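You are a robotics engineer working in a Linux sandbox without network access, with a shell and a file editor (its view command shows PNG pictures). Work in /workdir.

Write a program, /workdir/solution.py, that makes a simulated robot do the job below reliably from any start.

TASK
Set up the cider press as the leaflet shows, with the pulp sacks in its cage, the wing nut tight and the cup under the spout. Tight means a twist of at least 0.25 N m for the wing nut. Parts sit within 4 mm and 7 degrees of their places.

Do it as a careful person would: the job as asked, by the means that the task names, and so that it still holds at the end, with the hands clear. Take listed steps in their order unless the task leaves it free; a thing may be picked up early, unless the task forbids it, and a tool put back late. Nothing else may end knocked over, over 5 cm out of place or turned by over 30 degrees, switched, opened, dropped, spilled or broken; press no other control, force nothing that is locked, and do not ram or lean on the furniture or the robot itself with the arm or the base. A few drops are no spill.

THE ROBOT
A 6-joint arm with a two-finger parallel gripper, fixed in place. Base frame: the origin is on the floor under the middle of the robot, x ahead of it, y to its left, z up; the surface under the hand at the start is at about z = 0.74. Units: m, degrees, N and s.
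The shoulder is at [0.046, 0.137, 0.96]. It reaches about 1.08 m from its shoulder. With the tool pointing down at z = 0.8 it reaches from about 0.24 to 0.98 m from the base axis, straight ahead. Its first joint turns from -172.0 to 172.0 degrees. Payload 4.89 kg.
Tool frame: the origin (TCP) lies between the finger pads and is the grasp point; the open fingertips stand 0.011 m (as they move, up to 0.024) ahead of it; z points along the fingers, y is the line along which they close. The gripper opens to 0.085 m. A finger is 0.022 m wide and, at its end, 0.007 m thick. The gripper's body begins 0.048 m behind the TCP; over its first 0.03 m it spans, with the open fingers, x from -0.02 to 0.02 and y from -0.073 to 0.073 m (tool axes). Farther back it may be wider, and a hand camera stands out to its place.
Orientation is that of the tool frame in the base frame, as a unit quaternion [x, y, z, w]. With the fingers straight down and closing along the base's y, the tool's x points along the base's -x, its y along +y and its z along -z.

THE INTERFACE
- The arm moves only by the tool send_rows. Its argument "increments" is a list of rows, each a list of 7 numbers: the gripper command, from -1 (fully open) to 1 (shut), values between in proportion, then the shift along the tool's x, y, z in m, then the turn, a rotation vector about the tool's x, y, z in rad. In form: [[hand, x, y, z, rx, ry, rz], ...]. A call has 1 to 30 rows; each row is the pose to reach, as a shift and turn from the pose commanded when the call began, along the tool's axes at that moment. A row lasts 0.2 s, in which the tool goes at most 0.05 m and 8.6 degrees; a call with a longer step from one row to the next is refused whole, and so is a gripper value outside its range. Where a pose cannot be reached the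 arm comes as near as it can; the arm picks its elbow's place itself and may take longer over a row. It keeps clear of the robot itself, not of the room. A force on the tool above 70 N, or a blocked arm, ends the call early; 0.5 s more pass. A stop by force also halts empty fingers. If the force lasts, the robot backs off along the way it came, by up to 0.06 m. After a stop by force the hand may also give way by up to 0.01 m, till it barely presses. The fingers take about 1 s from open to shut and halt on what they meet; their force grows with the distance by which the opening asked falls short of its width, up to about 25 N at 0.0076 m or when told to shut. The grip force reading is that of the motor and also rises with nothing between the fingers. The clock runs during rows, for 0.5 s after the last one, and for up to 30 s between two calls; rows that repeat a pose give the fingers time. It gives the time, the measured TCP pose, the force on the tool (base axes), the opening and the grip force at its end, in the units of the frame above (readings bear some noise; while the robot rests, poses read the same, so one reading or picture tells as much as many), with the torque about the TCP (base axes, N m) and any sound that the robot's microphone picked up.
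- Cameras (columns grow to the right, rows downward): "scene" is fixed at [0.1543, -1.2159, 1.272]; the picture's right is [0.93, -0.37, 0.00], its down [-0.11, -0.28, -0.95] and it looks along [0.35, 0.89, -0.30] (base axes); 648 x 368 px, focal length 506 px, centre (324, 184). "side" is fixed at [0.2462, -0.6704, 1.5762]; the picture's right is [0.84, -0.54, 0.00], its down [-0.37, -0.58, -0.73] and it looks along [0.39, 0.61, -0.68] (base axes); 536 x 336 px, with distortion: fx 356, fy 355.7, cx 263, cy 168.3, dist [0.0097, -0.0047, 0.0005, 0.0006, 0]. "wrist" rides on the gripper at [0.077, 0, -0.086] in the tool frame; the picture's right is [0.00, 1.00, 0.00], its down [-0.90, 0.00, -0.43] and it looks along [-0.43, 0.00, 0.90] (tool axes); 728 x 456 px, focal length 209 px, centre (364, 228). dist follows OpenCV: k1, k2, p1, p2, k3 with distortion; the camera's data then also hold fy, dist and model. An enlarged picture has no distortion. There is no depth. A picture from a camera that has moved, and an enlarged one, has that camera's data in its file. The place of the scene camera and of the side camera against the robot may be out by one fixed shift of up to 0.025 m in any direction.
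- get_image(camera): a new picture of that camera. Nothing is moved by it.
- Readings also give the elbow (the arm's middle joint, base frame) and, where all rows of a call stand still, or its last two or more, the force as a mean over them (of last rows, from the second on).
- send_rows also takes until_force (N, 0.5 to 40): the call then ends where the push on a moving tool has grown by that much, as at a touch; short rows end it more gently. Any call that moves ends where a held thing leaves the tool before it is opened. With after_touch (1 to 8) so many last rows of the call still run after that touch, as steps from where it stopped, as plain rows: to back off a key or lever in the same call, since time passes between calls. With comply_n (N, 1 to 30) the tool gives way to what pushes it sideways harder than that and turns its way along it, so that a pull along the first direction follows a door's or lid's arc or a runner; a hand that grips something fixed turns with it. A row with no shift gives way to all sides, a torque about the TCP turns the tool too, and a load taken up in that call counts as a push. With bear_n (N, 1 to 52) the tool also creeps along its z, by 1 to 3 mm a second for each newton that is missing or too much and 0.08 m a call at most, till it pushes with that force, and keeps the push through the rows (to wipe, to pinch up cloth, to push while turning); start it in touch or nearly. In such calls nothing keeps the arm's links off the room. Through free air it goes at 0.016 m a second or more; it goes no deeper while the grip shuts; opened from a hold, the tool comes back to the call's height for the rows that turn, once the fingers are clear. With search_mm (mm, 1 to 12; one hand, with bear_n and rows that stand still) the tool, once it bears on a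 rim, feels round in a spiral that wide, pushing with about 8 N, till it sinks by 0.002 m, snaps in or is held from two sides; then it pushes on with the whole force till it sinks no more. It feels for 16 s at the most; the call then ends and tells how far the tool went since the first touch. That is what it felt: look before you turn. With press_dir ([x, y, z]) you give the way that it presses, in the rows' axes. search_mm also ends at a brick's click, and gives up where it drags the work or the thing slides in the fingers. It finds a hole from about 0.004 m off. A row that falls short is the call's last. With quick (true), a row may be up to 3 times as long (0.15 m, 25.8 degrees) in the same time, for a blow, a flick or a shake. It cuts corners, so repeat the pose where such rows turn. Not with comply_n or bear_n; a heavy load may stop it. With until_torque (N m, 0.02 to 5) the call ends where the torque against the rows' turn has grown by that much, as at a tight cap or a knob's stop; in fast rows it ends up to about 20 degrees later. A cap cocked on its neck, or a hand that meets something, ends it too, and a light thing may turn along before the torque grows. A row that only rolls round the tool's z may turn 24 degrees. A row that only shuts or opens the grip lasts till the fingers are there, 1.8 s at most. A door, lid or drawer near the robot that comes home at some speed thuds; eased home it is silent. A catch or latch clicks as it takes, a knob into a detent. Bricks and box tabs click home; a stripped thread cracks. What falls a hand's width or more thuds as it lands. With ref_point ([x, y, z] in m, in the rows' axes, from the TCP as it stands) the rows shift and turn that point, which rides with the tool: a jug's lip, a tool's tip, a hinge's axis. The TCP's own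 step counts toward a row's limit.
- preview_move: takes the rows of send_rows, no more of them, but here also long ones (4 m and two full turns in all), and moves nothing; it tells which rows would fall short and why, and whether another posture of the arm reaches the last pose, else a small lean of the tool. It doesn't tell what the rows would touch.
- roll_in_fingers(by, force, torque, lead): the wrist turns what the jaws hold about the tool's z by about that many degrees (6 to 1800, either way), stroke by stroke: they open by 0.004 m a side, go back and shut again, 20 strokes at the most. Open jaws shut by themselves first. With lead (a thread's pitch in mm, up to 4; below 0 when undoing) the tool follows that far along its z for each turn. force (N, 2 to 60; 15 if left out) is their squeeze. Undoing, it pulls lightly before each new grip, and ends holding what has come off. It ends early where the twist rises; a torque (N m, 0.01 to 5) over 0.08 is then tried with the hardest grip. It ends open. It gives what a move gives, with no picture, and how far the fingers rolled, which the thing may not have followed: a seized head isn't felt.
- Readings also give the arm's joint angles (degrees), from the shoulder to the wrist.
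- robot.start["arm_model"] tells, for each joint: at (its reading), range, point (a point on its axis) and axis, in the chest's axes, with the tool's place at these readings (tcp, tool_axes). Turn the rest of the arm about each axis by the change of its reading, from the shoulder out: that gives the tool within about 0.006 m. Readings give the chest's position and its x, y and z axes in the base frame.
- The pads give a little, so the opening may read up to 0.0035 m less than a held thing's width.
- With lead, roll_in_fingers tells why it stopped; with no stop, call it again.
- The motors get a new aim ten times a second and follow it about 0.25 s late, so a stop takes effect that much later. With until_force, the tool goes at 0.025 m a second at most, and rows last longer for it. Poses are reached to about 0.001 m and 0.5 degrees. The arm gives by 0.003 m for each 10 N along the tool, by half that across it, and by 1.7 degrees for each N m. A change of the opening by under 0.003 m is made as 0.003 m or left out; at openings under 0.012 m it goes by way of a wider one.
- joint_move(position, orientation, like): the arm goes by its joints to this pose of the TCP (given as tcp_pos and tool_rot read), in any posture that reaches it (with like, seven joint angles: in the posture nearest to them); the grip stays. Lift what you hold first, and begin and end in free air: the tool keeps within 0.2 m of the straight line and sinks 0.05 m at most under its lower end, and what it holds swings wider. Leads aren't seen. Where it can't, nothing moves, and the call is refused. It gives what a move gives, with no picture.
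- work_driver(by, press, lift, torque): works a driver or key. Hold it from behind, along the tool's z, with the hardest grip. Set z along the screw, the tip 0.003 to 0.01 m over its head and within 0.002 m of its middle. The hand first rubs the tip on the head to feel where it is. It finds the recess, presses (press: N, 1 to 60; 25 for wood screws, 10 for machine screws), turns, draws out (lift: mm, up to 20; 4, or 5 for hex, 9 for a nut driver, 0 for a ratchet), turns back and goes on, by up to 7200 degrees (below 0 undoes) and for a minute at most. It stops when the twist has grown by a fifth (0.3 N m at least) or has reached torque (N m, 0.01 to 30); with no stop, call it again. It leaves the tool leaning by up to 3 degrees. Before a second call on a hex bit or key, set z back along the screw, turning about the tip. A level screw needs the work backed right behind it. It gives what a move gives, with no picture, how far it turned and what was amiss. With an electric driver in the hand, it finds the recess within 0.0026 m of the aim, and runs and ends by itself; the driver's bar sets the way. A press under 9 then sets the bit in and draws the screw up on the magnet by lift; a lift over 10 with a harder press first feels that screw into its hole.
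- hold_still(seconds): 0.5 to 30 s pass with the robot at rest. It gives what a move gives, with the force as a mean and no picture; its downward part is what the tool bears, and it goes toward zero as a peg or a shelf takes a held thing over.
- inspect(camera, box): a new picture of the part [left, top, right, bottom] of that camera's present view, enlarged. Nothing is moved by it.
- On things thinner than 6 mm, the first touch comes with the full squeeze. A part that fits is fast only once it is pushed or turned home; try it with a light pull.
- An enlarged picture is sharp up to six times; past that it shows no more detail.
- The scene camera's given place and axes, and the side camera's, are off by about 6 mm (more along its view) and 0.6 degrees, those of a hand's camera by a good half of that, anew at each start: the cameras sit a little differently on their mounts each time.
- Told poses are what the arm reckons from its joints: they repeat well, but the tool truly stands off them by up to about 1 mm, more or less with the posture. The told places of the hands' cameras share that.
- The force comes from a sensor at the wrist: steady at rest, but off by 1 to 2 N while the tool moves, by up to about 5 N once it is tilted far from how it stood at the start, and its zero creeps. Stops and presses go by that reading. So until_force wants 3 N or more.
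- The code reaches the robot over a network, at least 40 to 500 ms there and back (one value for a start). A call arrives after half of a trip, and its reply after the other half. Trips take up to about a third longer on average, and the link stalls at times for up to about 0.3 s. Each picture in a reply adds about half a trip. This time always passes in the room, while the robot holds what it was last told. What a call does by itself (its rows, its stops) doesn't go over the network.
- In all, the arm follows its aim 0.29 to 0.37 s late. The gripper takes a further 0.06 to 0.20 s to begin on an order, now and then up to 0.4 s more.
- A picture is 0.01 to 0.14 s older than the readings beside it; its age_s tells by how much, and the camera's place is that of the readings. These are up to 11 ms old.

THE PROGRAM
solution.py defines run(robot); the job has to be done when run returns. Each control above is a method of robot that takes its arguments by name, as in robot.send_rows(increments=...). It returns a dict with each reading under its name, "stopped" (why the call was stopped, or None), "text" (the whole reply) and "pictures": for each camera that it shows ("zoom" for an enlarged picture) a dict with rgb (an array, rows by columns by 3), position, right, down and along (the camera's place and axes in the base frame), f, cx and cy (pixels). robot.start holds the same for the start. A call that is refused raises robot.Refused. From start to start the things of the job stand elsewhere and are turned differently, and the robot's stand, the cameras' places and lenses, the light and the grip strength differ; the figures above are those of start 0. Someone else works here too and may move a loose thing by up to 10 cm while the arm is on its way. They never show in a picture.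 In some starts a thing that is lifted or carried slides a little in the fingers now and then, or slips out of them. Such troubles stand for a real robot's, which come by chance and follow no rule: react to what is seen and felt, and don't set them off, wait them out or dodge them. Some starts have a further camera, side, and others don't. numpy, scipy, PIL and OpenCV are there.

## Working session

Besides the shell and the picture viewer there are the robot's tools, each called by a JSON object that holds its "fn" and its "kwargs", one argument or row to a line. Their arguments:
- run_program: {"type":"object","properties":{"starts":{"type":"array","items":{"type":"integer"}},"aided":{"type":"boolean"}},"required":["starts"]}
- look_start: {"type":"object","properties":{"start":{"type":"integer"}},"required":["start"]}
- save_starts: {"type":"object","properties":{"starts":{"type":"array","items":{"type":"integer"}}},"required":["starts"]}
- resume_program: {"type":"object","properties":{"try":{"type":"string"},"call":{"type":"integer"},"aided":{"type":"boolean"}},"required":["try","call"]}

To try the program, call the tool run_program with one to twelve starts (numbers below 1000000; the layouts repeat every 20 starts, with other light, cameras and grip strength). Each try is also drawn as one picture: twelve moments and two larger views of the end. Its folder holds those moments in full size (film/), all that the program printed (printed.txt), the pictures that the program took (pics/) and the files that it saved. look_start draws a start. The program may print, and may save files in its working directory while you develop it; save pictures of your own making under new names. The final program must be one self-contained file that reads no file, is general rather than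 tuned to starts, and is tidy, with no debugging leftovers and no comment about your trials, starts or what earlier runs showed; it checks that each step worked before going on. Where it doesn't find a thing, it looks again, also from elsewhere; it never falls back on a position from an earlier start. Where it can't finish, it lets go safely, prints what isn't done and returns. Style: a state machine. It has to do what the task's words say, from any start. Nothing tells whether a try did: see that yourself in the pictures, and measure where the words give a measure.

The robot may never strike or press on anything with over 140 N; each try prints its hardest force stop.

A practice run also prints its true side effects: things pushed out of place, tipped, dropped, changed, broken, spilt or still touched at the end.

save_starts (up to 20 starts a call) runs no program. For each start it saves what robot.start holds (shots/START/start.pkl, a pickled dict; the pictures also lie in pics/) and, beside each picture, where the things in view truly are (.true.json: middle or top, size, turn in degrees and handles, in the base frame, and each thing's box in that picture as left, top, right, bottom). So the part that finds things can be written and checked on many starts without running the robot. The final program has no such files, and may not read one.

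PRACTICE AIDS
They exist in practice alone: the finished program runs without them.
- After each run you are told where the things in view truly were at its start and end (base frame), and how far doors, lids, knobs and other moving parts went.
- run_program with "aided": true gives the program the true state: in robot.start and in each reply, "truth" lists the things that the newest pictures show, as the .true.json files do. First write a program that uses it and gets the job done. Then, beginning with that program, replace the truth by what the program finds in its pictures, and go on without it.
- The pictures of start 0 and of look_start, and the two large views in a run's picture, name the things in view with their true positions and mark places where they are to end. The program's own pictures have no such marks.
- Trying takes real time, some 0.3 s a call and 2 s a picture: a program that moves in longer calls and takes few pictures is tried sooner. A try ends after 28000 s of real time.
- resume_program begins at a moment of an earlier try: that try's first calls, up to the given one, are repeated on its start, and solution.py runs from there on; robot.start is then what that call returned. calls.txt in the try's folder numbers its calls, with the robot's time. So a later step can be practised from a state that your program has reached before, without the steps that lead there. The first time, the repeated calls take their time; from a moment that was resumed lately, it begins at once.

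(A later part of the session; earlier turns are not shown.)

```bash
cd /workdir && cat src/e_arm.py src/f_world.py src/g_plan.py
```

```text
# ---------------------------------------------------------------------------------------------------------------
# The arm
# ---------------------------------------------------------------------------------------------------------------

WIDEST = 0.085
TOOL_DOWN = turn(Y, 180)


class Kinematics:
    """Joint angles and link positions of the arm, in the posture that it starts in."""

    def __init__(self, start):
        model = start['arm_model']
        joints = [0, 1, 3, 4, 5, 6]
        points, axes = np.array(model['point'])[joints], np.array(model['axis'])[joints]
        self.base = np.array(start['chest position']) + points[0]
        self.upper, self.fore = (np.linalg.norm(np.cross(points[i + 1] - points[i], axes[1])) for i in (1, 2))
        self.link = np.linalg.norm(np.cross(points[4] - points[5], axes[5]))
        self.hand = np.linalg.norm(np.cross(model['tcp'] - points[4], axes[4]))
        self.offsets = (points[1:5] - points[0]) @ axes[1]
        self.limits = np.array(model['range'])[joints] + (5, -5)
        self.limits[2, 0], self.limits[4] = 16, (22, 158)

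    def _frames(self, position, direction):
        """The wrist's centre, the direction of the arm's plane, its normal, and the last link before the wrist."""
        wrist = position - self.hand * direction - self.base
        sine = np.clip(self.offsets[3] / max(np.hypot(*wrist[:2]), 1e-6), -1, 1)
        heading = np.arctan2(wrist[1], wrist[0]) - np.arcsin(sine)
        normal = np.array([-np.sin(heading), np.cos(heading), 0])
        return wrist, heading, normal, unit(np.cross(direction, normal))

    def solve(self, tool):
        """The six joint angles at a pose of the tool, or None where it is out of reach."""
        wrist, heading, normal, link = self._frames(tool[:3, 3], tool[:3, 2])
        outward = np.cross(normal, Z)
        out, up = (wrist - self.link * link) @ outward, (wrist - self.link * link)[2]
        cosine = (out ** 2 + up ** 2 - self.upper ** 2 - self.fore ** 2) / (2 * self.upper * self.fore)
        if abs(cosine) >= 1:
            return None
        elbow = np.arccos(cosine)
        shoulder = np.arctan2(out, up) - np.arctan2(self.fore * np.sin(elbow), self.upper + self.fore * cosine)
        angles = np.degrees([heading, shoulder, elbow, shoulder + elbow + np.arctan2(link[2], link @ outward),
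                             np.arccos(np.clip(tool[:3, 2] @ normal, -1, 1)),
                             np.arctan2(link @ tool[:3, 1], -link @ tool[:3, 0])])
        return angles if np.all((angles > self.limits[:, 0]) & (angles < self.limits[:, 1])) else None

    def roll(self, tool):
        link = self._frames(tool[:3, 3], tool[:3, 2])[3]
        return np.degrees(np.arctan2(link @ tool[:3, 1], -link @ tool[:3, 0]))

    def rolled(self, position, direction, roll):
        """The tool's pose with its last joint at the given angle."""
        link = self._frames(position, direction)[3]
        return pose(position, np.column_stack([-link, np.cross(link, direction), direction])) @ turn(Z, roll)

    def spheres(self, tool, angles):
        """Centres of balls of 55 mm radius that cover the forearm and the wrist."""
        wrist, _, normal, link = self._frames(tool[:3, 3], tool[:3, 2])
        lean = np.radians(angles[1])
        elbow = self.upper * (np.cross(normal, Z) * np.sin(lean) + Z * np.cos(lean)) + self.offsets[1] * normal
        bend = wrist - self.link * link
        end = bend + (self.offsets[2] - self.offsets[3]) * normal
        return self.base + np.vstack([np.linspace(elbow, end, 12), np.linspace(end - 0.02 * normal, bend, 4),
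                                      np.linspace(bend - 0.02 * link, wrist + 0.02 * link, 5),
                                      [wrist - 0.02 * tool[:3, 2], wrist + 0.03 * tool[:3, 2]]])

    def between(self, start, end, step=0.04, angle=7.0):
        """Poses along a straight line, with the last joint turning the way that its range allows."""
        rolls = self.roll(start), self.roll(end)
        swing = angle_between(start[:3, 2], end[:3, 2])
        count = int(max(gap_between(start, end)[0] / step, (swing + abs(rolls[1] - rolls[0])) / angle))
        return [self.rolled(start[:3, 3] + share * (end[:3, 3] - start[:3, 3]),
                            unit(start[:3, 2] + share * (end[:3, 2] - start[:3, 2])),
                            rolls[0] + share * (rolls[1] - rolls[0]))
                for share in np.linspace(0, 1, count + 2)[1:]]


def straight(start, end, step=0.04, angle=7.0):
    """Poses along the shortest way from one pose to another."""
    distance, swing = gap_between(start, end)
    count = int(max(distance / step, swing / angle)) + 1
    return [twisted(start, twist_between(start, end) * (index + 1) / count, start[:3, 3]) for index in range(count)]


class Arm:
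    """Sends poses of the tool as rows. It keeps the latest readings and the pose last commanded, its aim."""

    def __init__(self, robot):
        self.robot = robot
        self.kinematics = Kinematics(robot.start)
        self.asked_opening = WIDEST
        self.mount = CAMERA_MOUNT
        self.read(robot.start)

    def read(self, reply, aim=None):
        self.tool = pose(reply['tcp_pos'], Rotation.from_quat(reply['tool_rot']).as_matrix())
        self.opening, self.force = reply['finger_gap'], np.array(reply['force'])
        self.torque = np.array(reply['wrist_torque'])
        if aim is None or reply['stopped'] or max(np.divide(gap_between(aim, self.tool), (3 * MM, 1.5))) > 1:
            self.aim = self.tool
        else:
            self.aim = twisted(aim, 0.3 * twist_between(aim, self.tool), aim[:3, 3])
        return reply['stopped']

    def rows(self, path):
        command = float(np.clip(1 - 2 * self.asked_opening / WIDEST, -1, 1))
        steps = [inverse(self.aim) @ tool for tool in path]
        return [[command] + np.r_[step[:3, 3], rotation_vector(step)].tolist() for step in steps]

    def send(self, path, **options):
        return self.read(self.robot.send_rows(increments=self.rows(path), **options), path[-1])

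    def reaches(self, path):
        """Whether the robot itself finds the poses within its reach."""
        path = path[::-1][::1 + len(path) // 30][::-1]
        return 'every row is in reach' in self.robot.preview_move(increments=self.rows(path))['text']

    def follow(self, path, **options):
        """Runs through the poses and tells why the arm stopped early, if it did."""
        while path:
            path = [tool for a, b in zip([self.aim] + path, path) for tool in straight(a, b, 0.048, 8.3)]
            count = next((index for index, tool in enumerate(path) if gap_between(self.aim, tool)[1] > 165), 30)
            count = min(count, 30)
            if stopped := self.send(path[:count], **options):
                return stopped
            path = path[count:]
        return None

    def set_opening(self, opening):
        self.asked_opening = opening
        self.send([self.aim])

    def wait(self, seconds=0.5):
        self.read(self.robot.hold_still(seconds=seconds), self.aim)

    def picture(self, points=None):
        """A picture of the hand camera, enlarged round the points."""
        whole = self.robot.start['pictures']['wrist']
        size = np.array(whole['rgb'].shape[1::-1])
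        if points is not None:
            local = apply(inverse(self.tool @ self.mount), points)
            pixels = whole['f'] * local[:, :2] / np.maximum(local[:, 2:], 0.01) + (whole['cx'], whole['cy'])
            pixels = np.clip(pixels, 0, size)
            span = size * max(np.max(np.ptp(pixels, axis=0) / size), 1 / 6)
            if span[0] < 0.9 * size[0]:
                corner = np.clip((pixels.min(0) + pixels.max(0) - span) / 2, 0, size - span)
                reply = self.robot.inspect(camera='wrist', box=np.r_[corner, corner + span].round().tolist())
                return View(reply['pictures']['zoom'], self.opening, self.mount)
        return View(self.robot.get_image(camera='wrist')['pictures']['wrist'], self.opening, self.mount)


def viewpoints(target, distance, lean, bearing, yaw):
    """Poses of the tool, best first, for looking at a target along a line that leans toward a bearing."""
    sight = turn(Z, bearing) @ turn(Y, -lean) @ turn(Z, yaw - bearing) @ TOOL_DOWN
    outward = np.cross(target, Z)
    for scale, (extra, pitch) in itertools.product((1, 0.85, 0.7), ((0, 6), (10, 0), (20, 0))):
        tool = turn(outward, extra) @ sight @ turn(Y, pitch)
        eye = target - scale * distance * sight[:3, 2]
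        yield shift(*(eye - tool[:3, :3] @ CAMERA_MOUNT[:3, 3])) @ tool


# ---------------------------------------------------------------------------------------------------------------
# What stands where
# ---------------------------------------------------------------------------------------------------------------

BULKY = ('table', 'mat', 'leaflet', 'cloth')
MAT_TOP, CAGE_TOP, SPINDLE_TIP = 11 * MM, 190 * MM, 247 * MM


class Thing:
    def __init__(self, kind, place):
        self.kind, self.shape, self.place = kind, SHAPES[kind], place
        self.step, self.tries = None, 0

    @property
    def middle(self):
        return apply(self.place, self.shape.middle)

    @property
    def corners(self):
        return apply(self.place, self.shape.corners)

    def overlaps(self, shape, place):
        """Whether a body would lie partly inside this thing."""
        if np.linalg.norm(self.middle - apply(place, shape.middle)) > self.shape.radius + shape.radius:
            return False
        return np.mean(self.shape.distance(apply(inverse(self.place) @ place, shape.skin[::5])) < 0.5 * MM) > 0.15


class World:
    """The stand, the fixtures round it and the parts, each with its latest known pose."""

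    def __init__(self, stand):
        self.stand = Thing('stand', stand)
        self.table = stand[2, 3]
        self.things = [self.stand, Thing('table', stand)]

    def of_kind(self, *kinds):
        return [thing for thing in self.things if thing.kind in kinds]

    def loose(self, *kinds):
        """The parts of these kinds, or of any, that have no seat yet."""
        return [thing for thing in self.of_kind(*kinds or PINCHES) if thing.step is None]

    def move_stand(self, place):
        change = place @ inverse(self.stand.place)
        for thing in self.things:
            if thing is self.stand or thing.step:
                thing.place = change @ thing.place

    def free_spots(self, part):
        """Level places on the table or a mat with room round them, the roomiest first."""
        radius = np.hypot(*(part.shape.corners - part.shape.middle)[:, :2].T).max() + 8 * MM
        others = np.vstack([apply(thing.place, thing.shape.cloud) for thing in self.things
                            if thing is not part and thing.kind not in ('table', 'mat')])
        spots = []
        for x, y in itertools.product(np.arange(-0.3, 0.1, 0.02), np.arange(-0.4, 0.42, 0.02)):
            spot = apply(self.stand.place, (x, y, 0))
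            outside = min((mat.shape.distance(apply(inverse(mat.place), [spot]) * (1, 1, 0) + (0, 0, MAT_TOP / 2))[0]
                           for mat in self.of_kind('mat')), default=1)
            inside = any(np.all(abs(apply(inverse(mat.place), spot)[:2]) < mat.shape.bounds[1, :2] - radius)
                         for mat in self.of_kind('mat'))
            room = np.hypot(*(others - spot)[:, :2].T).min() - radius
            if (inside or outside > radius) and room > 15 * MM and spot[0] > 0.42:
                spots.append((room, spot + inside * MAT_TOP * Z))
        chosen = []
        for _, spot in sorted(spots, key=lambda pair: -pair[0]):
            if all(np.linalg.norm(spot - other) > 0.12 for other in chosen):
                chosen.append(spot)
        return chosen

    def bodies(self, *ignored):
        """What may hide a part from the camera."""
        return [(thing.shape, thing.place) for thing in self.things if thing not in ignored and thing.kind not in BULKY]

    def clearance(self, shape, place, ignored=(), far=20 * MM):
        """The distance from a body to the nearest thing, up to a limit."""
        nearest, back, middle = far, inverse(place), apply(place, shape.middle)
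        for thing in self.things:
            if thing in ignored or np.linalg.norm(thing.middle - middle) > thing.shape.radius + shape.radius + nearest:
                continue
            if thing.kind in BULKY:
                distances = thing.shape.distance(apply(inverse(thing.place) @ place, shape.vertices))
            else:
                points = apply(back @ thing.place, thing.shape.cloud)
                near = np.all((points > shape.bounds[0] - nearest) & (points < shape.bounds[1] + nearest), axis=1)
                distances = shape.distance(points[near]) if near.any() else [nearest]
            nearest = min(nearest, np.min(distances))
        return nearest

    def overhung(self, shape, place, ignored=(), margin=0.5 * MM):
        """Whether a body would meet something on its way straight up."""
        back, middle = inverse(place), apply(place, shape.middle)
        floor = apply(place, shape.corners)[:, 2].min()
        for thing in self.things:
            if thing not in ignored and thing.kind not in BULKY:
                points = apply(thing.place, thing.shape.cloud)
                points = points[(points[:, 2] > floor) & (np.hypot(*(points - middle)[:, :2].T) < shape.radius)]
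                if len(points) and shape.hides(apply(back, points), apply(back, middle - 100 * Z), margin).any():
                    return True
        return False

    def arm_clearance(self, centres):
        return min(thing.shape.distance(apply(inverse(thing.place), centres)).min() for thing in self.things
                   if thing.kind in BULKY or np.linalg.norm(centres - thing.middle, axis=1).min()
                   < thing.shape.radius + 0.08) - 55 * MM


# ---------------------------------------------------------------------------------------------------------------
# Choosing grasps and ways
# ---------------------------------------------------------------------------------------------------------------

def round_pinches(width, floor, cost=0.0):
    return [((0, 0, floor), yaw, width, cost) for yaw in range(0, 180, 15)]


def slat_pinches():
    return [(apply(turn(Z, angle), (69.8, 0, 76)), angle, 7.6, (angle / 35) ** 2) for angle in range(-80, 81, 20)]


# Where each part may be pinched, in its own frame: the fingertips' lowest point, the yaw of the line along which
# they close, the width there and a cost.
PINCHES = {
    'disc': round_pinches(27.6, 9.5),
    'sleeve': round_pinches(21.8, 66),
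    'low half': slat_pinches(),
    'high half': slat_pinches(),
    'pin': round_pinches(13.4, 73),
    'sack': [((37.6, y, 53), 0, 43.8, 0) for y in (-23, 23)],
    'plank': [((42.2, 0, 16), 90, 13.6, 0)],
    'block': [((x, 0, 17.5), 90, 25.6, 0) for x in (-20, 20)],
    'plate': round_pinches(31.2, 8.5),
    'nut': [((0, 0, 5), 0, 31.6, 0)],
    'cup': round_pinches(50.5, 26),
}
# The same for parts that have fallen over, in the frame of each of their fallen attitudes.
FALLEN_PINCHES = {'sack': [[((-35, y, 24), 0, 70, 0) for y in (-28, 28)], [((35, y, -40), 0, 70, 0) for y in (-28, 28)]]}
SPARE_TO_TAKE, SPARE_TO_LEAVE = 14 * MM, 6 * MM
STEEPEST = 75


class Grasp:
    """The tool's pose in a part's frame, and the part's width between the pads."""

    def __init__(self, tool, width, cost=0.0):
        self.tool, self.width, self.cost = tool, width, cost

    def opening(self, spare):
        return min(self.width + spare, WIDEST)


@functools.cache
def grasps_of(kind):
    """Each pinch with the hand leaning by various angles, as far as the part itself leaves room."""
    grasps = []
    for attitude, pinches in zip([pose()] + FALLEN.get(kind, []), [PINCHES[kind]] + FALLEN_PINCHES.get(kind, [])):
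        for (floor, yaw, width, cost), lean, flip in itertools.product(pinches, range(-80, 81, 10), (90, -90)):
            rise = 6 * np.cos(np.radians(lean)) + 11 * abs(np.sin(np.radians(lean)))
            tool = (inverse(attitude) @ shift(*(np.add(floor, (0, 0, rise)) * MM)) @ turn(Z, yaw + flip)
                    @ turn(Y, lean) @ TOOL_DOWN @ shift(z=6 * MM - fingertip_reach(width * MM)))
            points = apply(inverse(tool), SHAPES[kind].cloud)
            if all(hand_shape(opening).distance(points).min() > 0.8 * MM
                   for opening in ((width + 4) * MM, min(width * MM + SPARE_TO_TAKE, WIDEST))):
                grasps.append(Grasp(tool, width * MM, cost))
    return grasps


def lean_of(tool):
    return angle_between(tool[:3, 2], -Z)


class Planner:
    """Judges poses of the hand against the world, and finds free ways between them."""

    OVER_PARTS = 0.135

    def __init__(self, world, kinematics):
        self.world, self.kinematics = world, kinematics

    def raised(self, tool, opening, height, load=None):
        """The pose straight above in which neither the hand nor its load, a (thing, grasp), is lower than a height."""
        lowest = apply(tool, hand_shape(opening).corners)[:, 2].min()
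        if load:
            lowest = min(lowest, apply(tool @ inverse(load[1].tool), load[0].shape.corners)[:, 2].min())
        return shift(z=max(0.0, height - lowest)) @ tool

    def safe_height(self, tool):
        """How high the hand and its load have to rise from here before they go across."""
        near_stand = np.hypot(*(tool[:2, 3] - self.world.stand.place[:2, 3])) < 0.11
        return self.world.table + (SPINDLE_TIP + 20 * MM if near_stand else self.OVER_PARTS)

    def reach_cost(self, tool):
        """What a pose costs the arm; without end where it is out of reach or a link comes near something."""
        angles = self.kinematics.solve(tool)
        if angles is None or self.world.arm_clearance(self.kinematics.spheres(tool, angles)) < 10 * MM:
            return np.inf
        return (20 / angles[2]) ** 4 + (angles[5] / 170) ** 6

    def stop_cost(self, tool, thing, grasp, spare, limit=np.inf, least=1.0 * MM):
        """What it costs to take or leave a part here, coming and going straight from above."""
        cost = (lean_of(tool) / 35) ** 2
        hand = hand_shape(grasp.opening(spare))
        if cost >= limit or lean_of(tool) > STEEPEST or (cost := cost + self.reach_cost(tool)) >= limit:
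            return np.inf
        room = min(self.world.clearance(shape, tool, [thing]) for shape in (hand, hand_shape(grasp.width)))
        if room < least or (cost := cost + 12 * MM / room) >= limit or self.world.overhung(hand, tool, [thing]):
            return np.inf
        return cost + self.reach_cost(self.raised(tool, grasp.width, self.safe_height(tool), (thing, grasp)))

    def best_goal(self, thing, grasp, goals, start, limit=np.inf, known=None, least=1.0 * MM):
        """The cheapest of the goals for a part that is held with this grasp, and its cost."""
        best, roll, known = None, self.kinematics.roll(start), {} if known is None else known
        for goal in goals:
            tool = goal @ grasp.tool
            key = (tool.round(4) + 0.0).tobytes()
            if key not in known:
                known[key] = self.stop_cost(tool, thing, grasp, SPARE_TO_LEAVE, least=least)
            cost = known[key] + abs(self.kinematics.roll(tool) - roll) / 400
            if cost < limit:
                best, limit = goal, cost
        return best, limit

    def transfer(self, thing, errand, banned=()):
        """The cheapest grasp that is free both where the part lies and at a goal of the errand, with that goal."""
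        picks = []
        for grasp in grasps_of(thing.kind):
            tool = thing.place @ grasp.tool
            if grasp not in banned and abs(tool[2, 1]) < 0.45 and lean_of(tool) < STEEPEST:
                goals = errand.goals(self, grasp)
                least_lean = min((lean_of(goal @ grasp.tool) for goal in goals), default=180)
                if least_lean < STEEPEST:
                    picks.append((grasp.cost + (lean_of(tool) / 35) ** 2 + (least_lean / 35) ** 2, grasp, tool, goals))
        best, limit, first_bound, known = None, np.inf, 0, {}
        for bound, grasp, tool, goals in sorted(picks, key=lambda pick: pick[0]):
            if bound + 1.2 >= limit or best and bound > first_bound + 1.5:
                break
            cost = grasp.cost + self.stop_cost(tool, thing, grasp, SPARE_TO_TAKE, limit - grasp.cost - 0.6, 2 * MM)
            if cost < limit:
                goal, rest = self.best_goal(thing, grasp, goals, tool, limit - cost, known)
                if goal is not None:
                    first_bound = first_bound if best else bound
                    best, limit = (grasp, goal), cost + rest
        return best

    def free(self, tool, opening, load, margin=12 * MM):
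        ignored = [load[0]] if load else []
        return (self.reach_cost(tool) < np.inf
                and self.world.clearance(hand_shape(opening), tool, ignored, margin) >= margin
                and (not load or self.world.clearance(load[0].shape, tool @ inverse(load[1].tool), ignored, margin)
                     >= margin))

    def crossings(self, start, end, load):
        """Ways across: with a load kept as level as it is, else by the shortest swing of the wrist."""
        if load:
            yaw = yaw_of(end @ inverse(start))
            for angle in (yaw, yaw - np.copysign(360, yaw)):
                upright = pose(end[:3, 3], (turn(Z, -angle) @ end)[:3, :3])
                count = int(max(gap_between(start, upright)[0] / 0.04, (abs(angle) + gap_between(start, upright)[1]) / 7))
                twist = twist_between(start, upright)
                path = [twisted(start, share * twist, start[:3, 3]) for share in np.linspace(0, 1, count + 2)[1:]]
                path = [twisted(tool, np.r_[0, 0, 0, 0, 0, np.radians(angle) * (index + 1) / len(path)], tool[:3, 3])
                        for index, tool in enumerate(path)]
                if np.all(abs(np.diff([self.kinematics.roll(tool) for tool in [start] + path])) < 90):
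                    yield path
        yield self.kinematics.between(start, end)

    def route(self, start, end, opening, load=None):
        """A free way that goes up, across and down, or None."""
        for extra_start, extra_end in sorted(itertools.product((0, 0.05, 0.1, 0.16), repeat=2), key=sum):
            first = self.raised(start, opening, self.safe_height(start) + extra_start, load)
            last = self.raised(end, opening, self.safe_height(end) + extra_end, load)
            if self.reach_cost(first) + self.reach_cost(last) < np.inf:
                for path in self.crossings(first, last, load):
                    if all(self.free(tool, opening, load) for tool in path):
                        return [straight(start, first), path, straight(last, end)]
        return None
```

```bash
cd /workdir && cat src/h_steps.py src/c_hand.py src/c_models.py; cat dev/log.py; cat b.sh mkresume.py
```

```text
# ---------------------------------------------------------------------------------------------------------------
# Errands: the leaflet's steps, and putting a part aside
# ---------------------------------------------------------------------------------------------------------------

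class Errand:
    """Where a part is to be let go, and how."""

    aside = 0.0
    lands_by_touch = True

    def goals(self, planner, grasp):
        raise NotImplementedError

    def landing(self, world, goal):
        """Where the part should be once it is let go."""
        return goal

    def retreat(self, tool):
        return [shift(z=0.03) @ tool]


class Step(Errand):
    """A part and its seat in the stand's frame. It sits equally well in so many turns about its own axis.

    aside: how far from the seat, along the stand's x, it comes down before it is moved in.
    """

    def __init__(self, name, kind, position, yaw=0, turns=1, aside=0):
        self.name, self.kind, self.turns, self.aside = name, kind, turns, aside * MM
        self.seat = shift(*np.multiply(position, MM)) @ turn(Z, yaw)
        self.troubles = 0

    def seats(self, world):
        return [world.stand.place @ self.seat @ turn(Z, 360 * index / self.turns) for index in range(self.turns)]

    def goals(self, planner, grasp):
        return self.seats(planner.world)

    def miss(self, world, part):
        """How far a part is from the seat, as a share of what is allowed."""
        seat = self.seats(world)[0]
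        yaw = wrapped(yaw_of(inverse(seat) @ part.place), 360 / self.turns) * (self.kind not in ROUND)
        return max(np.linalg.norm(part.middle - apply(seat, part.shape.middle)) / (4 * MM),
                   np.hypot(yaw, tilt_of(part.place)) / 7)


class PinStep(Step):
    """A pin goes where the cage's upper eye really is."""

    def goals(self, planner, grasp):
        seats = self.seats(planner.world)
        eyes = apply(planner.world.of_kind('high half')[0].place, np.array([(0, -86.8, 90), (0, 86.8, 90)]) * MM)
        offset = min(eyes - seats[0][:3, 3], key=np.linalg.norm)
        return [shift(*offset[:2]) @ seat for seat in seats]


class SackStep(Step):
    """The fingers do not fit into the cage beside a sack, so it is let go with them just over the rim.

    The spindle leaves only an off-centre pinch. The sack's far end sinks as the grip fades, so that end starts high.
    """

    lands_by_touch = False

    def goals(self, planner, grasp):
        side, middle = np.sign(grasp.tool[1, 3]), SHAPES['sack'].middle
        goal = (self.seats(planner.world)[0] @ shift(-1.5 * MM, -side * MM) @ shift(*middle) @ turn(X, -10 * side)
                @ shift(*-middle))
        lowest = apply(goal @ grasp.tool, hand_shape(grasp.width).corners)[:, 2].min()
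        return [shift(z=planner.world.table + CAGE_TOP + 2 * MM - lowest) @ goal]

    def landing(self, world, goal):
        return self.seats(world)[0]


class Parking(Errand):
    """Sets a part upright on a free spot. A wide one may be let go tilted, where it falls back on its base."""

    FLATTEST_HAND = 66

    def __init__(self, world, part):
        self.kind, self.spots = part.kind, world.free_spots(part)[:4]

    def goals(self, planner, grasp):
        direction = grasp.tool[:3, 2]
        tilt = max(0.0, lean_of(grasp.tool) - self.FLATTEST_HAND)
        if tilt > SAFE_TILTS.get(self.kind, 3):
            return []
        rest = resting(self.kind, turn(np.cross(Z, direction), tilt))
        goals = [shift(*spot) @ turn(Z, yaw) @ rest for spot in self.spots for yaw in range(0, 360, 30)]
        return [goal for goal in goals if tilt == 0 or planner.reach_cost(self.retreat(goal @ grasp.tool)[0]) < np.inf]

    def landing(self, world, goal):
        shape = SHAPES[self.kind]
        return (shift(*apply(goal, shape.middle)[:2], apply(goal, shape.corners)[:, 2].min())
                @ resting(self.kind, turn(Z, yaw_of(goal))))

    def retreat(self, tool):
        if abs(tool[2, 1]) < 0.5:
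            return super().retreat(tool)
        drawn_out = shift(*-0.06 * unit(tool[:3, 2] * (1, 1, 0))) @ tool
        return [drawn_out, shift(z=0.03) @ drawn_out]


ROUND = ('sleeve', 'pin', 'plate', 'nut', 'cup')
SAFE_TILTS = {'sack': 28}
NUT_SEAT, NUT_PITCH = 230 * MM, 2 * MM


def leaflet():
    return [Step('drain disc', 'disc', (0, 0, 90), turns=12),
            Step('spindle sleeve', 'sleeve', (0, 0, 114), turns=12),
            Step('low-eyed cage half', 'low half', (0, 0, 90), aside=3),
            Step('high-eyed cage half', 'high half', (0, 0, 90), 180, aside=-2),
            PinStep('left cage pin', 'pin', (0, 86.8, 112), turns=12),
            PinStep('right cage pin', 'pin', (0, -86.8, 112), turns=12),
            SackStep('far pulp sack', 'sack', (0, 0, 98)),
            SackStep('near pulp sack', 'sack', (0, 0, 98), 180),
            Step('far plank', 'plank', (0, 0, 168)),
            Step('near plank', 'plank', (0, 0, 168), 180),
            Step('left block', 'block', (0, 26.4, 182), turns=2),
            Step('right block', 'block', (0, -26.4, 182), turns=2),
            Step('thrust plate', 'plate', (0, 0, 208), turns=12),
            Step('wing nut', 'nut', (0, 0, 240), turns=12),
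            Step('cup', 'cup', (-129.4, 0, 15), turns=12, aside=-25)]


HANDS = {}


def fingertip_reach(opening):
    """How far the fingertips stand ahead of the TCP: the fingers swing forward as they close."""
    return (np.sqrt(57.5 ** 2 - (opening / MM / 2 - 5.7) ** 2) - 33.2) * MM


def hand_shape(opening, with_camera=True):
    """The gripper in the tool frame."""
    gap = round(max(opening, 0) / MM)
    key = gap, with_camera
    if key not in HANDS:
        y, tip = gap / 2, fingertip_reach(gap * MM) / MM
        swing = 1 - gap / 85
        elbow_y, elbow_z = 73 - 10 * swing ** 2, -92 + 26 * swing
        camera = [[x, side, z] for x, z in ((98, -107), (87, -85), (66, -96), (77, -117)) for side in (-12, 12)]
        pieces = [np.vstack([box((-18, 18), (-22, 22), (-49,)), box((-18, 18), (-42, 42), (-80, -104))]),
                  lathe((38, -103), (38, -200), count=12), box((-57, -33), (-13, 13), (-83, -120))]
        if with_camera:
            pieces += [np.array(camera), np.vstack([box((70,), (-6, 6), (-105, -114)), box((36,), (-6, 6), (-119, -128))])]
        for side in (1, -1):
            finger = [box((-11, 11), (y, y + 7), (tip, tip - 37.5)),
                      box((-8, 8), (y + 7, y + 13), (tip - 6, tip - 38)),
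                      np.vstack([box((-14, 14), (y + 2, y + 14), (tip - 38,)),
                                 box((-14, 14), (y + 2, y + 30), (tip - 45, tip - 52))]),
                      np.vstack([box((-19.5, 19.5), (y + 2, y + 13), (tip - 45,)), box((-19.5, 19.5), (6, 20), (-80,))]),
                      np.vstack([box((-11, 11), (y + 19, y + 30), (tip - 50,)),
                                 box((-11, 11), (elbow_y - 14, elbow_y), (elbow_z + 3, elbow_z - 6))])]
            pieces += [piece * (1, side, 1) for piece in finger]
        HANDS[key] = Shape([(piece, None) for piece in pieces], pitch=4)
    return HANDS[key]


def band(radius, z, start=0, end=360, count=25):
    """A mark that runs round an upright wall."""
    line = arc(radius, z, start, end, count)
    return [(line[i:i + 2], unit((line[i] + line[i + 1]) * (1, 1, 0))) for i in range(count - 1)]


def bore(radius, top, bottom=0, centre=(0, 0)):
    return [(arc(radius, top, centre=centre), Z), (arc(radius, bottom, centre=centre), -Z)]


def stand_shape():
    """Origin on the table under the spindle, x away from the spout."""
    pieces = [(box((-162.5, 97.5), (-99.7, 99.7), (0, 15.3)), 'wood'),
              (lathe((87.7, 86), (87.7, 91.7), count=48), 'red'),
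              (lathe((5.8, 91.7), (5.8, 242.5), (4, 247)), 'steel'),
              (rod((-86, 0, 89), (-114, 0, 84), 4.5), None), (rod((-112, 0, 86), (-114, 0, 72), 4.5), None)]
    for start in np.arange(0, 360, 22.5):
        wall = [arc(87.7, z, start, start + 22.5, 4) for z in (91.7, 109.8)]
        pieces.append((np.vstack(wall + [arc(84.6, z, start, start + 22.5, 2) for z in (91.7, 109.8)]), None))
    for angle in (0, 120, -120):
        pieces.append((apply(turn(Z, angle), rod((80, 0, 15), (62, 0, 86), 7)), None))
    marks = [(arc(87.7, 109.8, count=49), Z), (arc(84.1, 109.8, count=49), Z),
             (arc(28.5, 15.4, count=37, centre=(-129.4, 0)), Z), (arc(4, 91.8, count=13, centre=(-79.1, 0)), Z)]
    return Shape(pieces, marks, cut=lambda p: (abs(p[:, 2] - 91.7) < 0.1) & (np.hypot(p[:, 0], p[:, 1]) > 84))


def wheel_shape(radius, thickness, hub, height, paint, grooves=0):
    marks = bore(6.7, height) + [(arc(hub + 0.1, thickness + 0.1), Z)]
    for index in range(grooves):
        marks.append((apply(turn(Z, 360 * index / grooves), [(19, 0, thickness), (61, 0, thickness)]), Z))
    return Shape([(lathe((radius, 0), (radius, thickness), count=48), paint),
                  (lathe((hub, thickness), (hub, height)), paint)], marks, cut=within(6.7))


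def within(radius):
    return lambda points: np.hypot(points[:, 0], points[:, 1]) < radius


def cage_shape(eye_top):
    """Origin on the cage's axis; the slats stand on the +x side."""
    slat = box((66, 73.6), (-8, 8), (0, 100))
    pieces = [(apply(turn(Z, angle), slat), 'brown') for angle in range(-80, 81, 20)]
    marks = [mark for z in (25, 37, 78.7, 90.3) for mark in band(75.5, z, -82, 82, 41)]
    for y in (-86.8, 86.8):
        pieces.append((lathe((7.7, eye_top - 10.3), (7.7, eye_top), centre=(0, y), count=20), 'red'))
        marks += bore(3.8, eye_top, eye_top - 10.3, centre=(0, y))
    return Shape(pieces, marks, cut=lambda p: np.hypot(p[:, 0], abs(p[:, 1]) - 86.8) < 3.8, pitch=3)


def sack_shape():
    section = np.vstack([arc(59.5, 0, -73, 73, 13, centre=(1.2, 0)), [(15.7, 49, 0), (15.7, -49, 0)]])
    core = np.array([37, 0, 0])
    layers = [(0.865, 0), (0.99, 11), (1, 35), (0.99, 59), (0.865, 70)]
    return Shape([(np.vstack([(section - core) * scale + core + (0, 0, z) for scale, z in layers]), 'sack')])


def plank_shape():
    marks = [(arc(13.1, 14.2, -86, 86, 13), Z), (arc(13.1, 0, -86, 86, 13), -Z)]
    return Shape([(np.vstack([arc(63.4, z, -88.7, 88.7) for z in (0, 14.2)]), 'wood'),
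                  (box((28.6, 55.8), (-6.8, 6.8), (14.2, 30)), 'wood')], marks, cut=within(13.1))


def nut_shape():
    wing = [(x, y, z) for x in (-2.9, 2.9) for y, z in ((14, 4.7), (40.6, 13.6), (40.6, 28), (38, 31.5), (25.5, 31.5),
                                                        (14, 21.6))]
    return Shape([(lathe((15.8, 0), (15.8, 22)), 'brass'), (np.array(wing), 'brass'),
                  (np.array(wing) * (1, -1, 1), 'brass')], bore(6.5, 22), cut=within(6.5))


PIN = [(lathe((2.9, 0), (2.9, 68.5), count=16), 'steel'), (lathe((6.7, 68.5), (6.7, 91.4), count=20), 'black')]
HOLDER = [(lathe((9.9, -1), (9.9, 35)), 'steel')]
SHAPES = {
    'stand': stand_shape(),
    'disc': wheel_shape(64.4, 7.8, 13.8, 23.8, 'wood', grooves=12),
    'sleeve': Shape([(lathe((10.9, 0), (10.9, 84)), 'steel')], bore(6.6, 84), cut=within(6.6), pitch=2),
    'low half': cage_shape(36),
    'high half': cage_shape(90),
    'pin': Shape(PIN, pitch=1.5),
    'housed pin': Shape(PIN + HOLDER, bore(4.3, 35)[:1], pitch=1.5),
    'sack': sack_shape(),
    'plank': plank_shape(),
    'block': Shape([(box((-44.7, 44.7), (-12.8, 12.8), (0, 25.8)), 'wood')]),
    'plate': wheel_shape(41.8, 6.7, 15.6, 21.8, 'red'),
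    'nut': nut_shape(),
    'cup': Shape([(lathe((22.1, 0), (25.4, 47.5)), 'cream')],
                 [(arc(22.1, 47.5), Z)] + band(25, 38) + band(25.4, 44), cut=lambda p: within(22)(p) & (p[:, 2] > 1)),
    'holder': Shape(HOLDER, cut=within(4.3), pitch=2),
    'peg': Shape([(lathe((5.5, 0), (5.5, 22)), 'steel')], pitch=1.5),
    'mat': Shape([(box((-160, 160), (-160, 160), (0, 11)), 'mat')], pitch=5),
    'table': Shape([(box((-900, 900), (-900, 900), (-50, 0)), None)], pitch=200),
    'leaflet': Shape([(np.vstack([box((175, 450), (-210, 280), (0,)), box((335, 450), (-210, 280), (300,))]), None)],
                     pitch=50),
    'cloth': Shape([(np.vstack([box((165, 400), (-280, 30), (0,)), box((205, 400), (-280, 30), (90,))]), None)],
                   pitch=50),
}
def nearest_truth(robot,kind,middle):
    tr=[x for x in robot.last if TNAMES.get(x['name'])==kind]
    return min(tr,key=lambda x:np.linalg.norm(x['centre']-middle)) if tr else None
def vs_truth(robot,thing):
    x=nearest_truth(robot,thing.kind,thing.middle)
    return f"| truth d{(thing.middle-x['centre'])/MM} yaw {wrapped(yaw_of(thing.place)-x['yaw']-90,360/SYMMETRY[thing.kind]):.0f} tilt {tilt_of(thing.place):.0f}/{x['tilt']}" if x else ''
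_recognition=recognition
LAST=[]
def recognition(views,kind,place,others,**o):
    r=_recognition(views,kind,place,others,**o); LAST.append((views,kind,r)); del LAST[:-2]
    return r
def snap(name,views,kind,place):
    cv2.imwrite(name,np.hstack([overlay(v,[(SHAPES[kind],place,(0,255,0))]) for v in views]))
class Dev(Job):
    STOP=None
    def confirm(self,thing,views,*a,**o):
        before=thing.place; ok=super().confirm(thing,views,*a,**o); place,sc=LAST[-1][2]
        log(f'>  fit#{self.robot.n} {thing.kind} x{len(views)} {sc:.2f} {"" if ok else "NO "}moved {(apply(place,thing.shape.middle)-apply(before,thing.shape.middle))/MM} {gap_between(before,place)[1]:.0f}deg',vs_truth(self.robot,thing))
        snap(f'fit_{self.robot.n:04d}_{len(views)}.jpg',views,thing.kind,place)
        return ok
    def renew(self,sweeps):
        old=list(self.world.things); super().renew(sweeps)
        self.robot.last=self.robot.last+self.robot.truth
        log('>  found',' '.join(f"{t.kind}{np.round(t.middle/MM).astype(int).tolist()}/{tilt_of(t.place):.0f}" for t in self.world.things if t not in old))
        for i,s in enumerate(sweeps): cv2.imwrite(f'scan_{self.robot.n:04d}_{i}.jpg',np.hstack([overlay(v,[(t.shape,t.place,(0,255,0)) for t in self.world.things if t.kind not in BULKY]) for v in s.views]))
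    def measure_hold(self):
        before=self.grasp.tool; ok=super().measure_hold(); m=self.part.shape.middle
        log(f'>  hold#{self.robot.n} {LAST[0][2][1]:.2f}/{LAST[1][2][1]:.2f} {"" if ok else "NO "}shift {(apply(inverse(self.grasp.tool),m)-apply(inverse(before),m))/MM} turn {np.degrees(rotation_vector(inverse(self.grasp.tool)@before))} gap {self.arm.opening/MM:.1f}',vs_truth(self.robot,self.part))
        snap(f'hold_{self.robot.n:04d}.jpg',LAST[0][0],self.part.kind,self.part.place)
        return ok
    def stand_in_place(self):
        global fit
        f=fit; keep=[]
        fit=lambda *a,**k:(keep.append(f(*a,**k)),keep[-1])[1]
        try: ok=super().stand_in_place()
        finally: fit=f
        log(f'>  stand {keep[0][1]:.2f} {rel(self.world.stand.place,keep[0][0])}')
        return ok
    def lower(self,tool):
        h=super().lower(tool); log(f'>  lower#{self.robot.n} {h/MM:.1f} F{self.arm.force}'); return h
    def survey(self):
        st=[x for x in self.robot.truth if 'stand' in x['name']]
        log('>  mount',rel(CAMERA_MOUNT,self.arm.mount),st and (apply(self.world.stand.place,(-.0325,0,0))-(*st[0]['centre'][:2],.74))/MM)
        return super().survey()
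    def take(self):
        log(f'>  grasp lean {lean_of(self.part.place@self.grasp.tool):.0f}/{lean_of(self.goal@self.grasp.tool):.0f} at {self.grasp.tool[:3,3]/MM} {type(self.errand).__name__}')
        return super().take()
    def check(self):
        r=super().check()
        x=nearest_truth(self.robot,self.part.kind,self.part.middle); st=nearest_truth(self.robot,'stand',self.part.middle) or ([x for x in self.robot.truth if 'stand' in x['name']]+[None])[0]
        if x and st:
            S=shift(*st['centre'][:2],.74)@turn(Z,st['yaw']+90)@shift(.0325); seat=S@self.step.seat
            log(f">> {self.step.name}: miss {self.step.miss(self.world,self.part):.2f} TRUE {apply(inverse(S),x['centre'])/MM-apply(self.step.seat,self.part.shape.middle)/MM} yaw {0 if self.part.kind in ROUND else wrapped(x['yaw']+90-yaw_of(seat),360/self.step.turns):.0f} tilt {x['tilt']} t{self.robot.t:.0f}")
        return r
    def attempt(self,state):
        log(f'== {state.__name__} {self.step.name} #{self.robot.n} t{self.robot.t:.0f}')
        if state.__name__ not in ('next_step','plan','take','set_down','report'): save_state(self,state.__name__)
        if self.STOP==(state.__name__,self.step.kind): return None
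        return super().attempt(state)
    def run(self,state=None):
        state=state or self.find_stand
        while state: state=self.attempt(state)
_print=print
def print(*a): log('>>!',*a); _print(*a)
def run(robot):
    job,state=load_state(Dev,Proxy(robot)) if RESUME else (Dev(Proxy(robot)),None)
    try: job.run(state)
    except Exception:
        log(traceback.format_exc()); print(job.step.name, traceback.format_exc()[-300:])
python3 build.py src/z_main.py dev/common.py dev/log.py "$@" && python3 -c "compile(open('solution.py').read(),'s','exec')"
import sys,glob,base64,zlib,subprocess
f=sorted(glob.glob(f'runs/{sys.argv[1]}/state_{int(sys.argv[2]):04d}_*.pkl'))
want=[a for a in sys.argv[3:] if not a.endswith('.py')]
f=[x for x in f if not want or x.endswith(want[0]+'.pkl')][-1]; print(f)
open('/tmp/res.py','w').write(f"\nRESUME={base64.b64encode(zlib.compress(open(f,'rb').read()))!r}\n")
subprocess.run(['python3','build.py','src/z_main.py','dev/common.py','dev/log.py']+[a for a in sys.argv[3:] if a.endswith('.py')]+['/tmp/res.py'])
```

```bash
cd /workdir && cat dev/common.py; awk '/== next_step wing nut/{c++} {print}' runs/017_start42/log.txt | grep -n -A60 '#79[0-7]' | cut -c1-210 | tail -n +1 | awk 'NR<=75'
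```

```text
# ---- development only ----
import time, json, pickle, traceback
np.set_printoptions(precision=1, suppress=True, linewidth=200)
LOG = open('log.txt', 'w')
def log(*a):
    LOG.write(' '.join(map(str,a))+'\n'); LOG.flush()
TNAMES={'apple pulp sack':'sack','cage pin':'pin','cider cup':'cup','cider press stand':'stand','drain disc':'disc','half moon plank':'plank','high eyed cage half':'high half','low eyed cage half':'low half','pressing block':'block','spindle sleeve':'sleeve','thrust plate':'plate','wing nut':'nut'}
class Proxy:
    def __init__(self, robot):
        self._r=robot; self.start=robot.start; self.Refused=robot.Refused; self.n=0; self.truth=list(robot.start.get('truth') or []); self.last=[]; self.t=0
    def __getattr__(self, name):
        f=getattr(self._r,name)
        def call(**k):
            self.n+=1
            r=f(**k)
            if r.get('truth'): self.last=r['truth']
            if 'tcp_pos' in r:
                self.t=r['t']
                o={a:b for a,b in k.items() if a!='increments'}
                extra=' '.join(l for l in r['text'].split('\n') if not any(l.startswith(p) for p in ('t:','tcp_pos','tool_rot','force','wrist_torque','finger_gap','gripper_force','joint','elbow','chest','truth')))
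                log(f"  #{self.n} t{r['t']:.0f} {name[:4]}{len(k.get('increments',[]))} {o or ''} p{np.array(r['tcp_pos'])/MM} F{np.array(r['force'])} T{np.round(r['wrist_torque'],2).tolist()} gap{r['finger_gap']/MM:.1f} g{r['gripper_force']:.0f} {r['stopped'] or ''} {extra[:300]}")
            return r
        return call
def truth_guesses(x):
    n=TNAMES[x['name']]; s=SHAPES[n]; t=x['tilt']; out=[]
    if n=='sack' and t>45:
        Rs=[turn(Z,yaw)@b for b in (turn(Y,-90),turn(Y,90)) for yaw in range(0,180,15)]
    else:
        Rs=[turn(turn(Z,a)[:3,0],t if t>=3 else 0)@turn(Z,x['yaw']+90) for a in ([0] if t<3 else range(0,360,30))]
    return n,[shift(*(np.array(x['centre'])-apply(R,s.middle)))@R for R in Rs]
def overlay(view,items):
    im=view.rgb[:,:,::-1].copy()
    for shape,place,col in items:
        i=shape.outline(apply(inverse(place),view.camera[:3,3]))
        px,_=view.project(apply(place,shape.points[i]))
        for p in px:
            if view.contains(p): cv2.circle(im,tuple((p+.5).astype(int).tolist()),1,col,-1)
    return im
def rel(a,b):
    """b relative to a, printed"""
    d=inverse(a)@b
    return f"{d[:3,3]/MM} {np.degrees(rotation_vector(d))}"

import io, base64, zlib
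RESUME=None
class _P(pickle.Pickler):
    def persistent_id(self,o):
        if isinstance(o,type) and globals().get(o.__name__) is o and o.__module__==Thing.__module__: return ('class',o.__name__)
        if isinstance(o,Shape): return ('shape',[k for k,v in SHAPES.items() if v is o][0])
        if isinstance(o,Proxy): return ('robot',)
        if isinstance(o,View): return ('view',)
def save_state(job,name):
    d=dict(job.__dict__); d['views']=[]
    d={k:v for k,v in d.items() if not callable(v)}
    st=job.robot.start; w=st['pictures']['wrist']
    _P(open(f'state_{job.robot.n:04d}_{name}.pkl','wb')).dump((name,job.robot.n,d,{'pictures':{'wrist':dict(f=w['f'],cx=w['cx'],cy=w['cy'],rgb=np.zeros(w['rgb'].shape[:2]+(0,)))},'truth':job.robot.truth}))
def load_state(cls,robot):
    class U(pickle.Unpickler):
        def persistent_load(self,p):
            return globals()[p[1]] if p[0]=='class' else SHAPES[p[1]] if p[0]=='shape' else robot if p[0]=='robot' else None
    name,n,d,start=U(io.BytesIO(zlib.decompress(base64.b64decode(RESUME)))).load()
    robot.start=start; robot.truth=start['truth']; robot.n=n
    job=cls.__new__(cls); job.__dict__.update(d)
    return job,getattr(job,name)
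860:  #790 t1348 send1  p[ 542.  -326.6  800.8] F[ 0.3 -0.3  0. ] T[0.05, 0.01, 0.02] gap50.9 g39  mean force: [0.08, -0.15, 0.06]
861:  #791 t1351 send9 {'until_force': 12} p[ 541.4 -326.1  840.9] F[-0.4  0.4 -1.1] T[-0.07, -0.07, 0.0] gap50.9 g38  
862:>  hold#792 0.51/0.47 shift [ 0.2  0.1 -0.1] turn [0.4 0.1 0.2] gap 50.9 | truth d[ 1.5 -0.8 -0.1] yaw 0 tilt 0/0
863:== carry cup #792 t1351
864:  #794 t1353 send3  p[ 541.4 -325.7  923.5] F[ 0.2  0.2 -0.3] T[-0.02, 0.02, 0.0] gap50.9 g39  
865:  #795 t1356 send10  p[485.6  52.8 922. ] F[ 0.9 -0.5 -0.7] T[0.07, 0.1, 0.03] gap50.9 g39  
866:  #796 t1361 send3 {'until_force': 6} p[486.7  52.2 822.5] F[ 0.8 -0.7  0.2] T[0.09, 0.11, 0.03] gap50.9 g38  
867:>  hold#797 0.44/0.41 shift [ 0.1  0.  -0.2] turn [-0.1 -0.1 -0.6] gap 50.9 | truth d[1.3 0.3 0.2] yaw 1 tilt 0/0
868->  stand 0.32 [ 0.5 -0.6 -0.2] [-0.  -0.  -0.3]
869-== set_down cup #798 t1361
870-  #799 t1362 send1 {'until_force': 6} p[486.7  52.2 822.4] F[ 0.4 -0.1  0.2] T[0.01, 0.07, 0.02] gap50.9 g39  
871-  #800 t1363 send1 {'until_force': 8} p[486.7  52.3 822.2] F[ 0.6  0.5 -0.6] T[-0.07, 0.08, 0.0] gap50.9 g38  
872-  #801 t1367 send15 {'until_force': 4} p[486.9  52.4 805.8] F[-0.5  0.2  0.5] T[-0.02, -0.08, 0.01] gap50.9 g39 stopped in row 15: the force on the tool changed by as much as was asked; the commanded pose n
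873->  lower#801 0.5 F[-0.5  0.2  0.5]
874-  #802 t1372 send17 {'until_force': 4} p[511.5  52.7 806. ] F[-0.7 -0.4  0.7] T[0.07, -0.06, 0.03] gap50.9 g39  
875-  #803 t1372 send1 {'until_force': 8} p[511.5  52.7 806. ] F[-0.6 -0.4  0.7] T[0.06, -0.08, 0.03] gap50.9 g39  
876-  #804 t1374 send5 {'until_force': 4} p[512.2  52.2 806. ] F[-0.5  0.   0.3] T[0.02, -0.09, 0.03] gap50.9 g38 stopped in row 2: the force on the tool changed by as much as was asked; the commanded pose now 
877->  lower#804 6.2 F[-0.5  0.   0.3]
878-  #805 t1375 send1  p[512.2  52.1 808.8] F[-0.8  0.2 -1. ] T[-0.03, -0.13, 0.0] gap50.9 g39  
879-  #806 t1376 send1 {'until_force': 8} p[512.7  53.  808.4] F[ 0.8 -0.5 -0.8] T[0.07, 0.09, 0.01] gap50.9 g38  
880-  #807 t1377 send8 {'until_force': 4} p[514.6  53.  805.7] F[-0.1  0.3 -0.1] T[-0.04, -0.03, 0.0] gap50.9 g38 stopped in row 5: the force on the tool changed by as much as was asked; the commanded pose now 
881->  lower#807 5.9 F[-0.1  0.3 -0.1]
882-  #808 t1379 send1  p[514.6  53.  805.7] F[0.1 0.6 0.3] T[-0.09, 0.01, 0.0] gap56.4 g0  mean force: [-0.06, 0.48, 0.14]
883-  #809 t1380 send1  p[514.1  53.4 836.2] F[0.3 0.6 0.2] T[-0.08, 0.02, -0.01] gap56.4 g0  
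884-== check cup #809 t1380
885-  #811 t1382 send2  p[514.6  52.6 896. ] F[ 0.2 -0.5  0.5] T[0.07, 0.03, 0.02] gap85.2 g0  
886-  #812 t1384 send7  p[ 576.2  124.5 1038.9] F[ 1.   0.  -0.1] T[-0.03, 0.09, -0.07] gap85.2 g0  
887-  #813 t1386 send1 {'until_force': 6} p[576.  124.8 992.8] F[0.9 0.6 0.9] T[-0.04, 0.15, -0.08] gap85.2 g0  
888-  #816 t1388 send2  p[ 575.9  124.6 1035.7] F[ 1.6  0.4 -0.2] T[-0.06, 0.16, -0.11] gap85.2 g0  
889-  #817 t1391 send12  p[ 569.   -17.1 1037.3] F[ 0.3 -0.2  0.9] T[-0.05, 0.03, 0.04] gap85.2 g0  
890-  #818 t1395 send2 {'until_force': 6} p[568.7 -16.4 976.2] F[0.  0.2 1.4] T[-0.12, 0.0, 0.02] gap85.2 g0  
891->  fit#819 cup x2 0.50 moved [2.5 0.3 2.3] 2deg | truth d[ 0.9  0.1 -0.5] yaw 2 tilt 1/0
892->> cup: miss 0.85 TRUE [1.9 0.  2.3] yaw 0 tilt 0 t1395
893-== plan cup #819 t1395
894-== take cup #819 t1395
895->  grasp lean 11/10 at [-2.6  0.  48.5] Step
896-  #821 t1398 send2  p[ 568.6  -15.5 1037.6] F[ 1.  -0.2  0.4] T[-0.01, 0.07, 0.07] gap64.3 g0  
897-  #822 t1400 send7  p[513.7  52.6 887.4] F[0.5 0.1 0.4] T[-0.02, 0.06, 0.02] gap64.3 g0  
898-  #823 t1402 send1 {'until_force': 6} p[514.1  53.3 854.3] F[0.5 0.3 0.8] T[-0.05, 0.06, 0.01] gap64.3 g0  
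899->  fit#824 cup x1 0.46 moved [ 0.8 -0.3  0.2] 0deg | truth d[ 1.7 -0.2 -0.3] yaw 2 tilt 1/0
900->  fit#824 cup x3 0.50 moved [-0.  -0.4  1.7] 1deg | truth d[ 0.9 -0.3  1.2] yaw 1 tilt 1/0
901-  #825 t1404 send1  p[513.8  53.3 839.1] F[-0.2  0.   1. ] T[0.0, -0.03, 0.02] gap64.3 g0  
902-  #826 t1407 send11 {'until_force': 5} p[514.3  52.3 806.9] F[ 0.5 -0.1  0.2] T[0.0, 0.03, 0.01] gap64.3 g0  
903-  #827 t1409 send1  p[514.4  52.4 807.1] F[-0.1  0.3  1. ] T[-0.05, -0.03, 0.01] gap50.9 g38  mean force: [0.07, 0.4, 1.04]
904-  #828 t1411 send8 {'until_force': 12} p[514.   52.2 827. ] F[-0.1  0.6  0.1] T[-0.08, -0.02, -0.01] gap49.7 g34 stopped in row 7: the force on the tool changed by as much as was asked; the commanded pose n
905->>! cup: the hand has met something
906-== recover cup #828 t1411
907-  #829 t1412 send3 {'until_force': 15} p[514.2  53.2 834. ] F[ 2.3  0.9 -1.8] T[-0.13, 0.09, -0.02] gap49.2 g34 stopped in row 1: the force on the tool changed by as much as was asked; the commanded pose no
908-== carry cup #829 t1412
909-  #831 t1414 send3  p[512.6  53.1 924.7] F[  0.5   1.4 -17.2] T[-0.13, 0.36, -0.03] gap49.2 g33  
910-  #832 t1417 send10  p[ 538.7 -327.   922.6] F[ -1.5   5.3 -21.9] T[-0.05, 0.39, 0.35] gap49.2 g33  
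911-  #833 t1418 send1  p[ 539.3 -327.3  922.7] F[ -2.8   6.2 -20.8] T[-0.05, 0.52, 0.63] gap49.2 g33  
912-  #834 t1419 send3 {'until_force': 6} p[ 539.2 -327.9  922.3] F[  0.3   2.9 -19.7] T[-0.06, 0.35, 0.34] gap49.2 g33 stopped in row 1: the force on the tool changed by as much as was asked; the commanded pos
913->>! cup: the hand has met something
914-== recover cup #834 t1419
915-  #835 t1420 send1 {'until_force': 15} p[ 539.2 -327.5  922.9] F[ -2.7   4.6 -19.4] T[0.04, 0.48, 0.53] gap49.2 g32  
916-== carry cup #835 t1420
917-  #837 t1422 send1  p[ 540.7 -327.   923.8] F[ -6.1   4.6 -17.8] T[0.09, 0.46, 0.81] gap49.2 g33  
918-  #838 t1423 send3 {'until_force': 6} p[ 541.1 -327.5  923.8] F[  2.4   2.1 -18.8] T[-0.04, 0.34, 0.17] gap49.2 g33 stopped in row 1: the force on the tool changed by as much as was asked; the commanded pos
919->>! cup: the hand has met something
920-== recover cup #838 t1423
921-  #839 t1424 send1 {'until_force': 15} p[ 541.1 -327.5  923.8] F[  2.2   2.  -18.8] T[-0.06, 0.34, 0.14] gap49.2 g33  mean force: [1.97, 2.18, -18.79]
922-== carry cup #839 t1424
923-  #841 t1426 send3 {'until_force': 6} p[ 541.1 -327.1  924.5] F[  3.4   0.8 -17. ] T[-0.1, 0.42, 0.16] gap49.2 g32 stopped in row 1: the force on the tool changed by as much as was asked; the commanded pose
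924->>! cup: the hand has met something
925-== recover cup #841 t1426
926-  #842 t1427 send1 {'until_force': 15} p[ 540.9 -327.4  924.1] F[  1.9   2.8 -19.1] T[-0.21, 0.45, 0.21] gap49.2 g32  mean force: [2.09, 1.96, -18.17]
927-== carry cup #842 t1427
```

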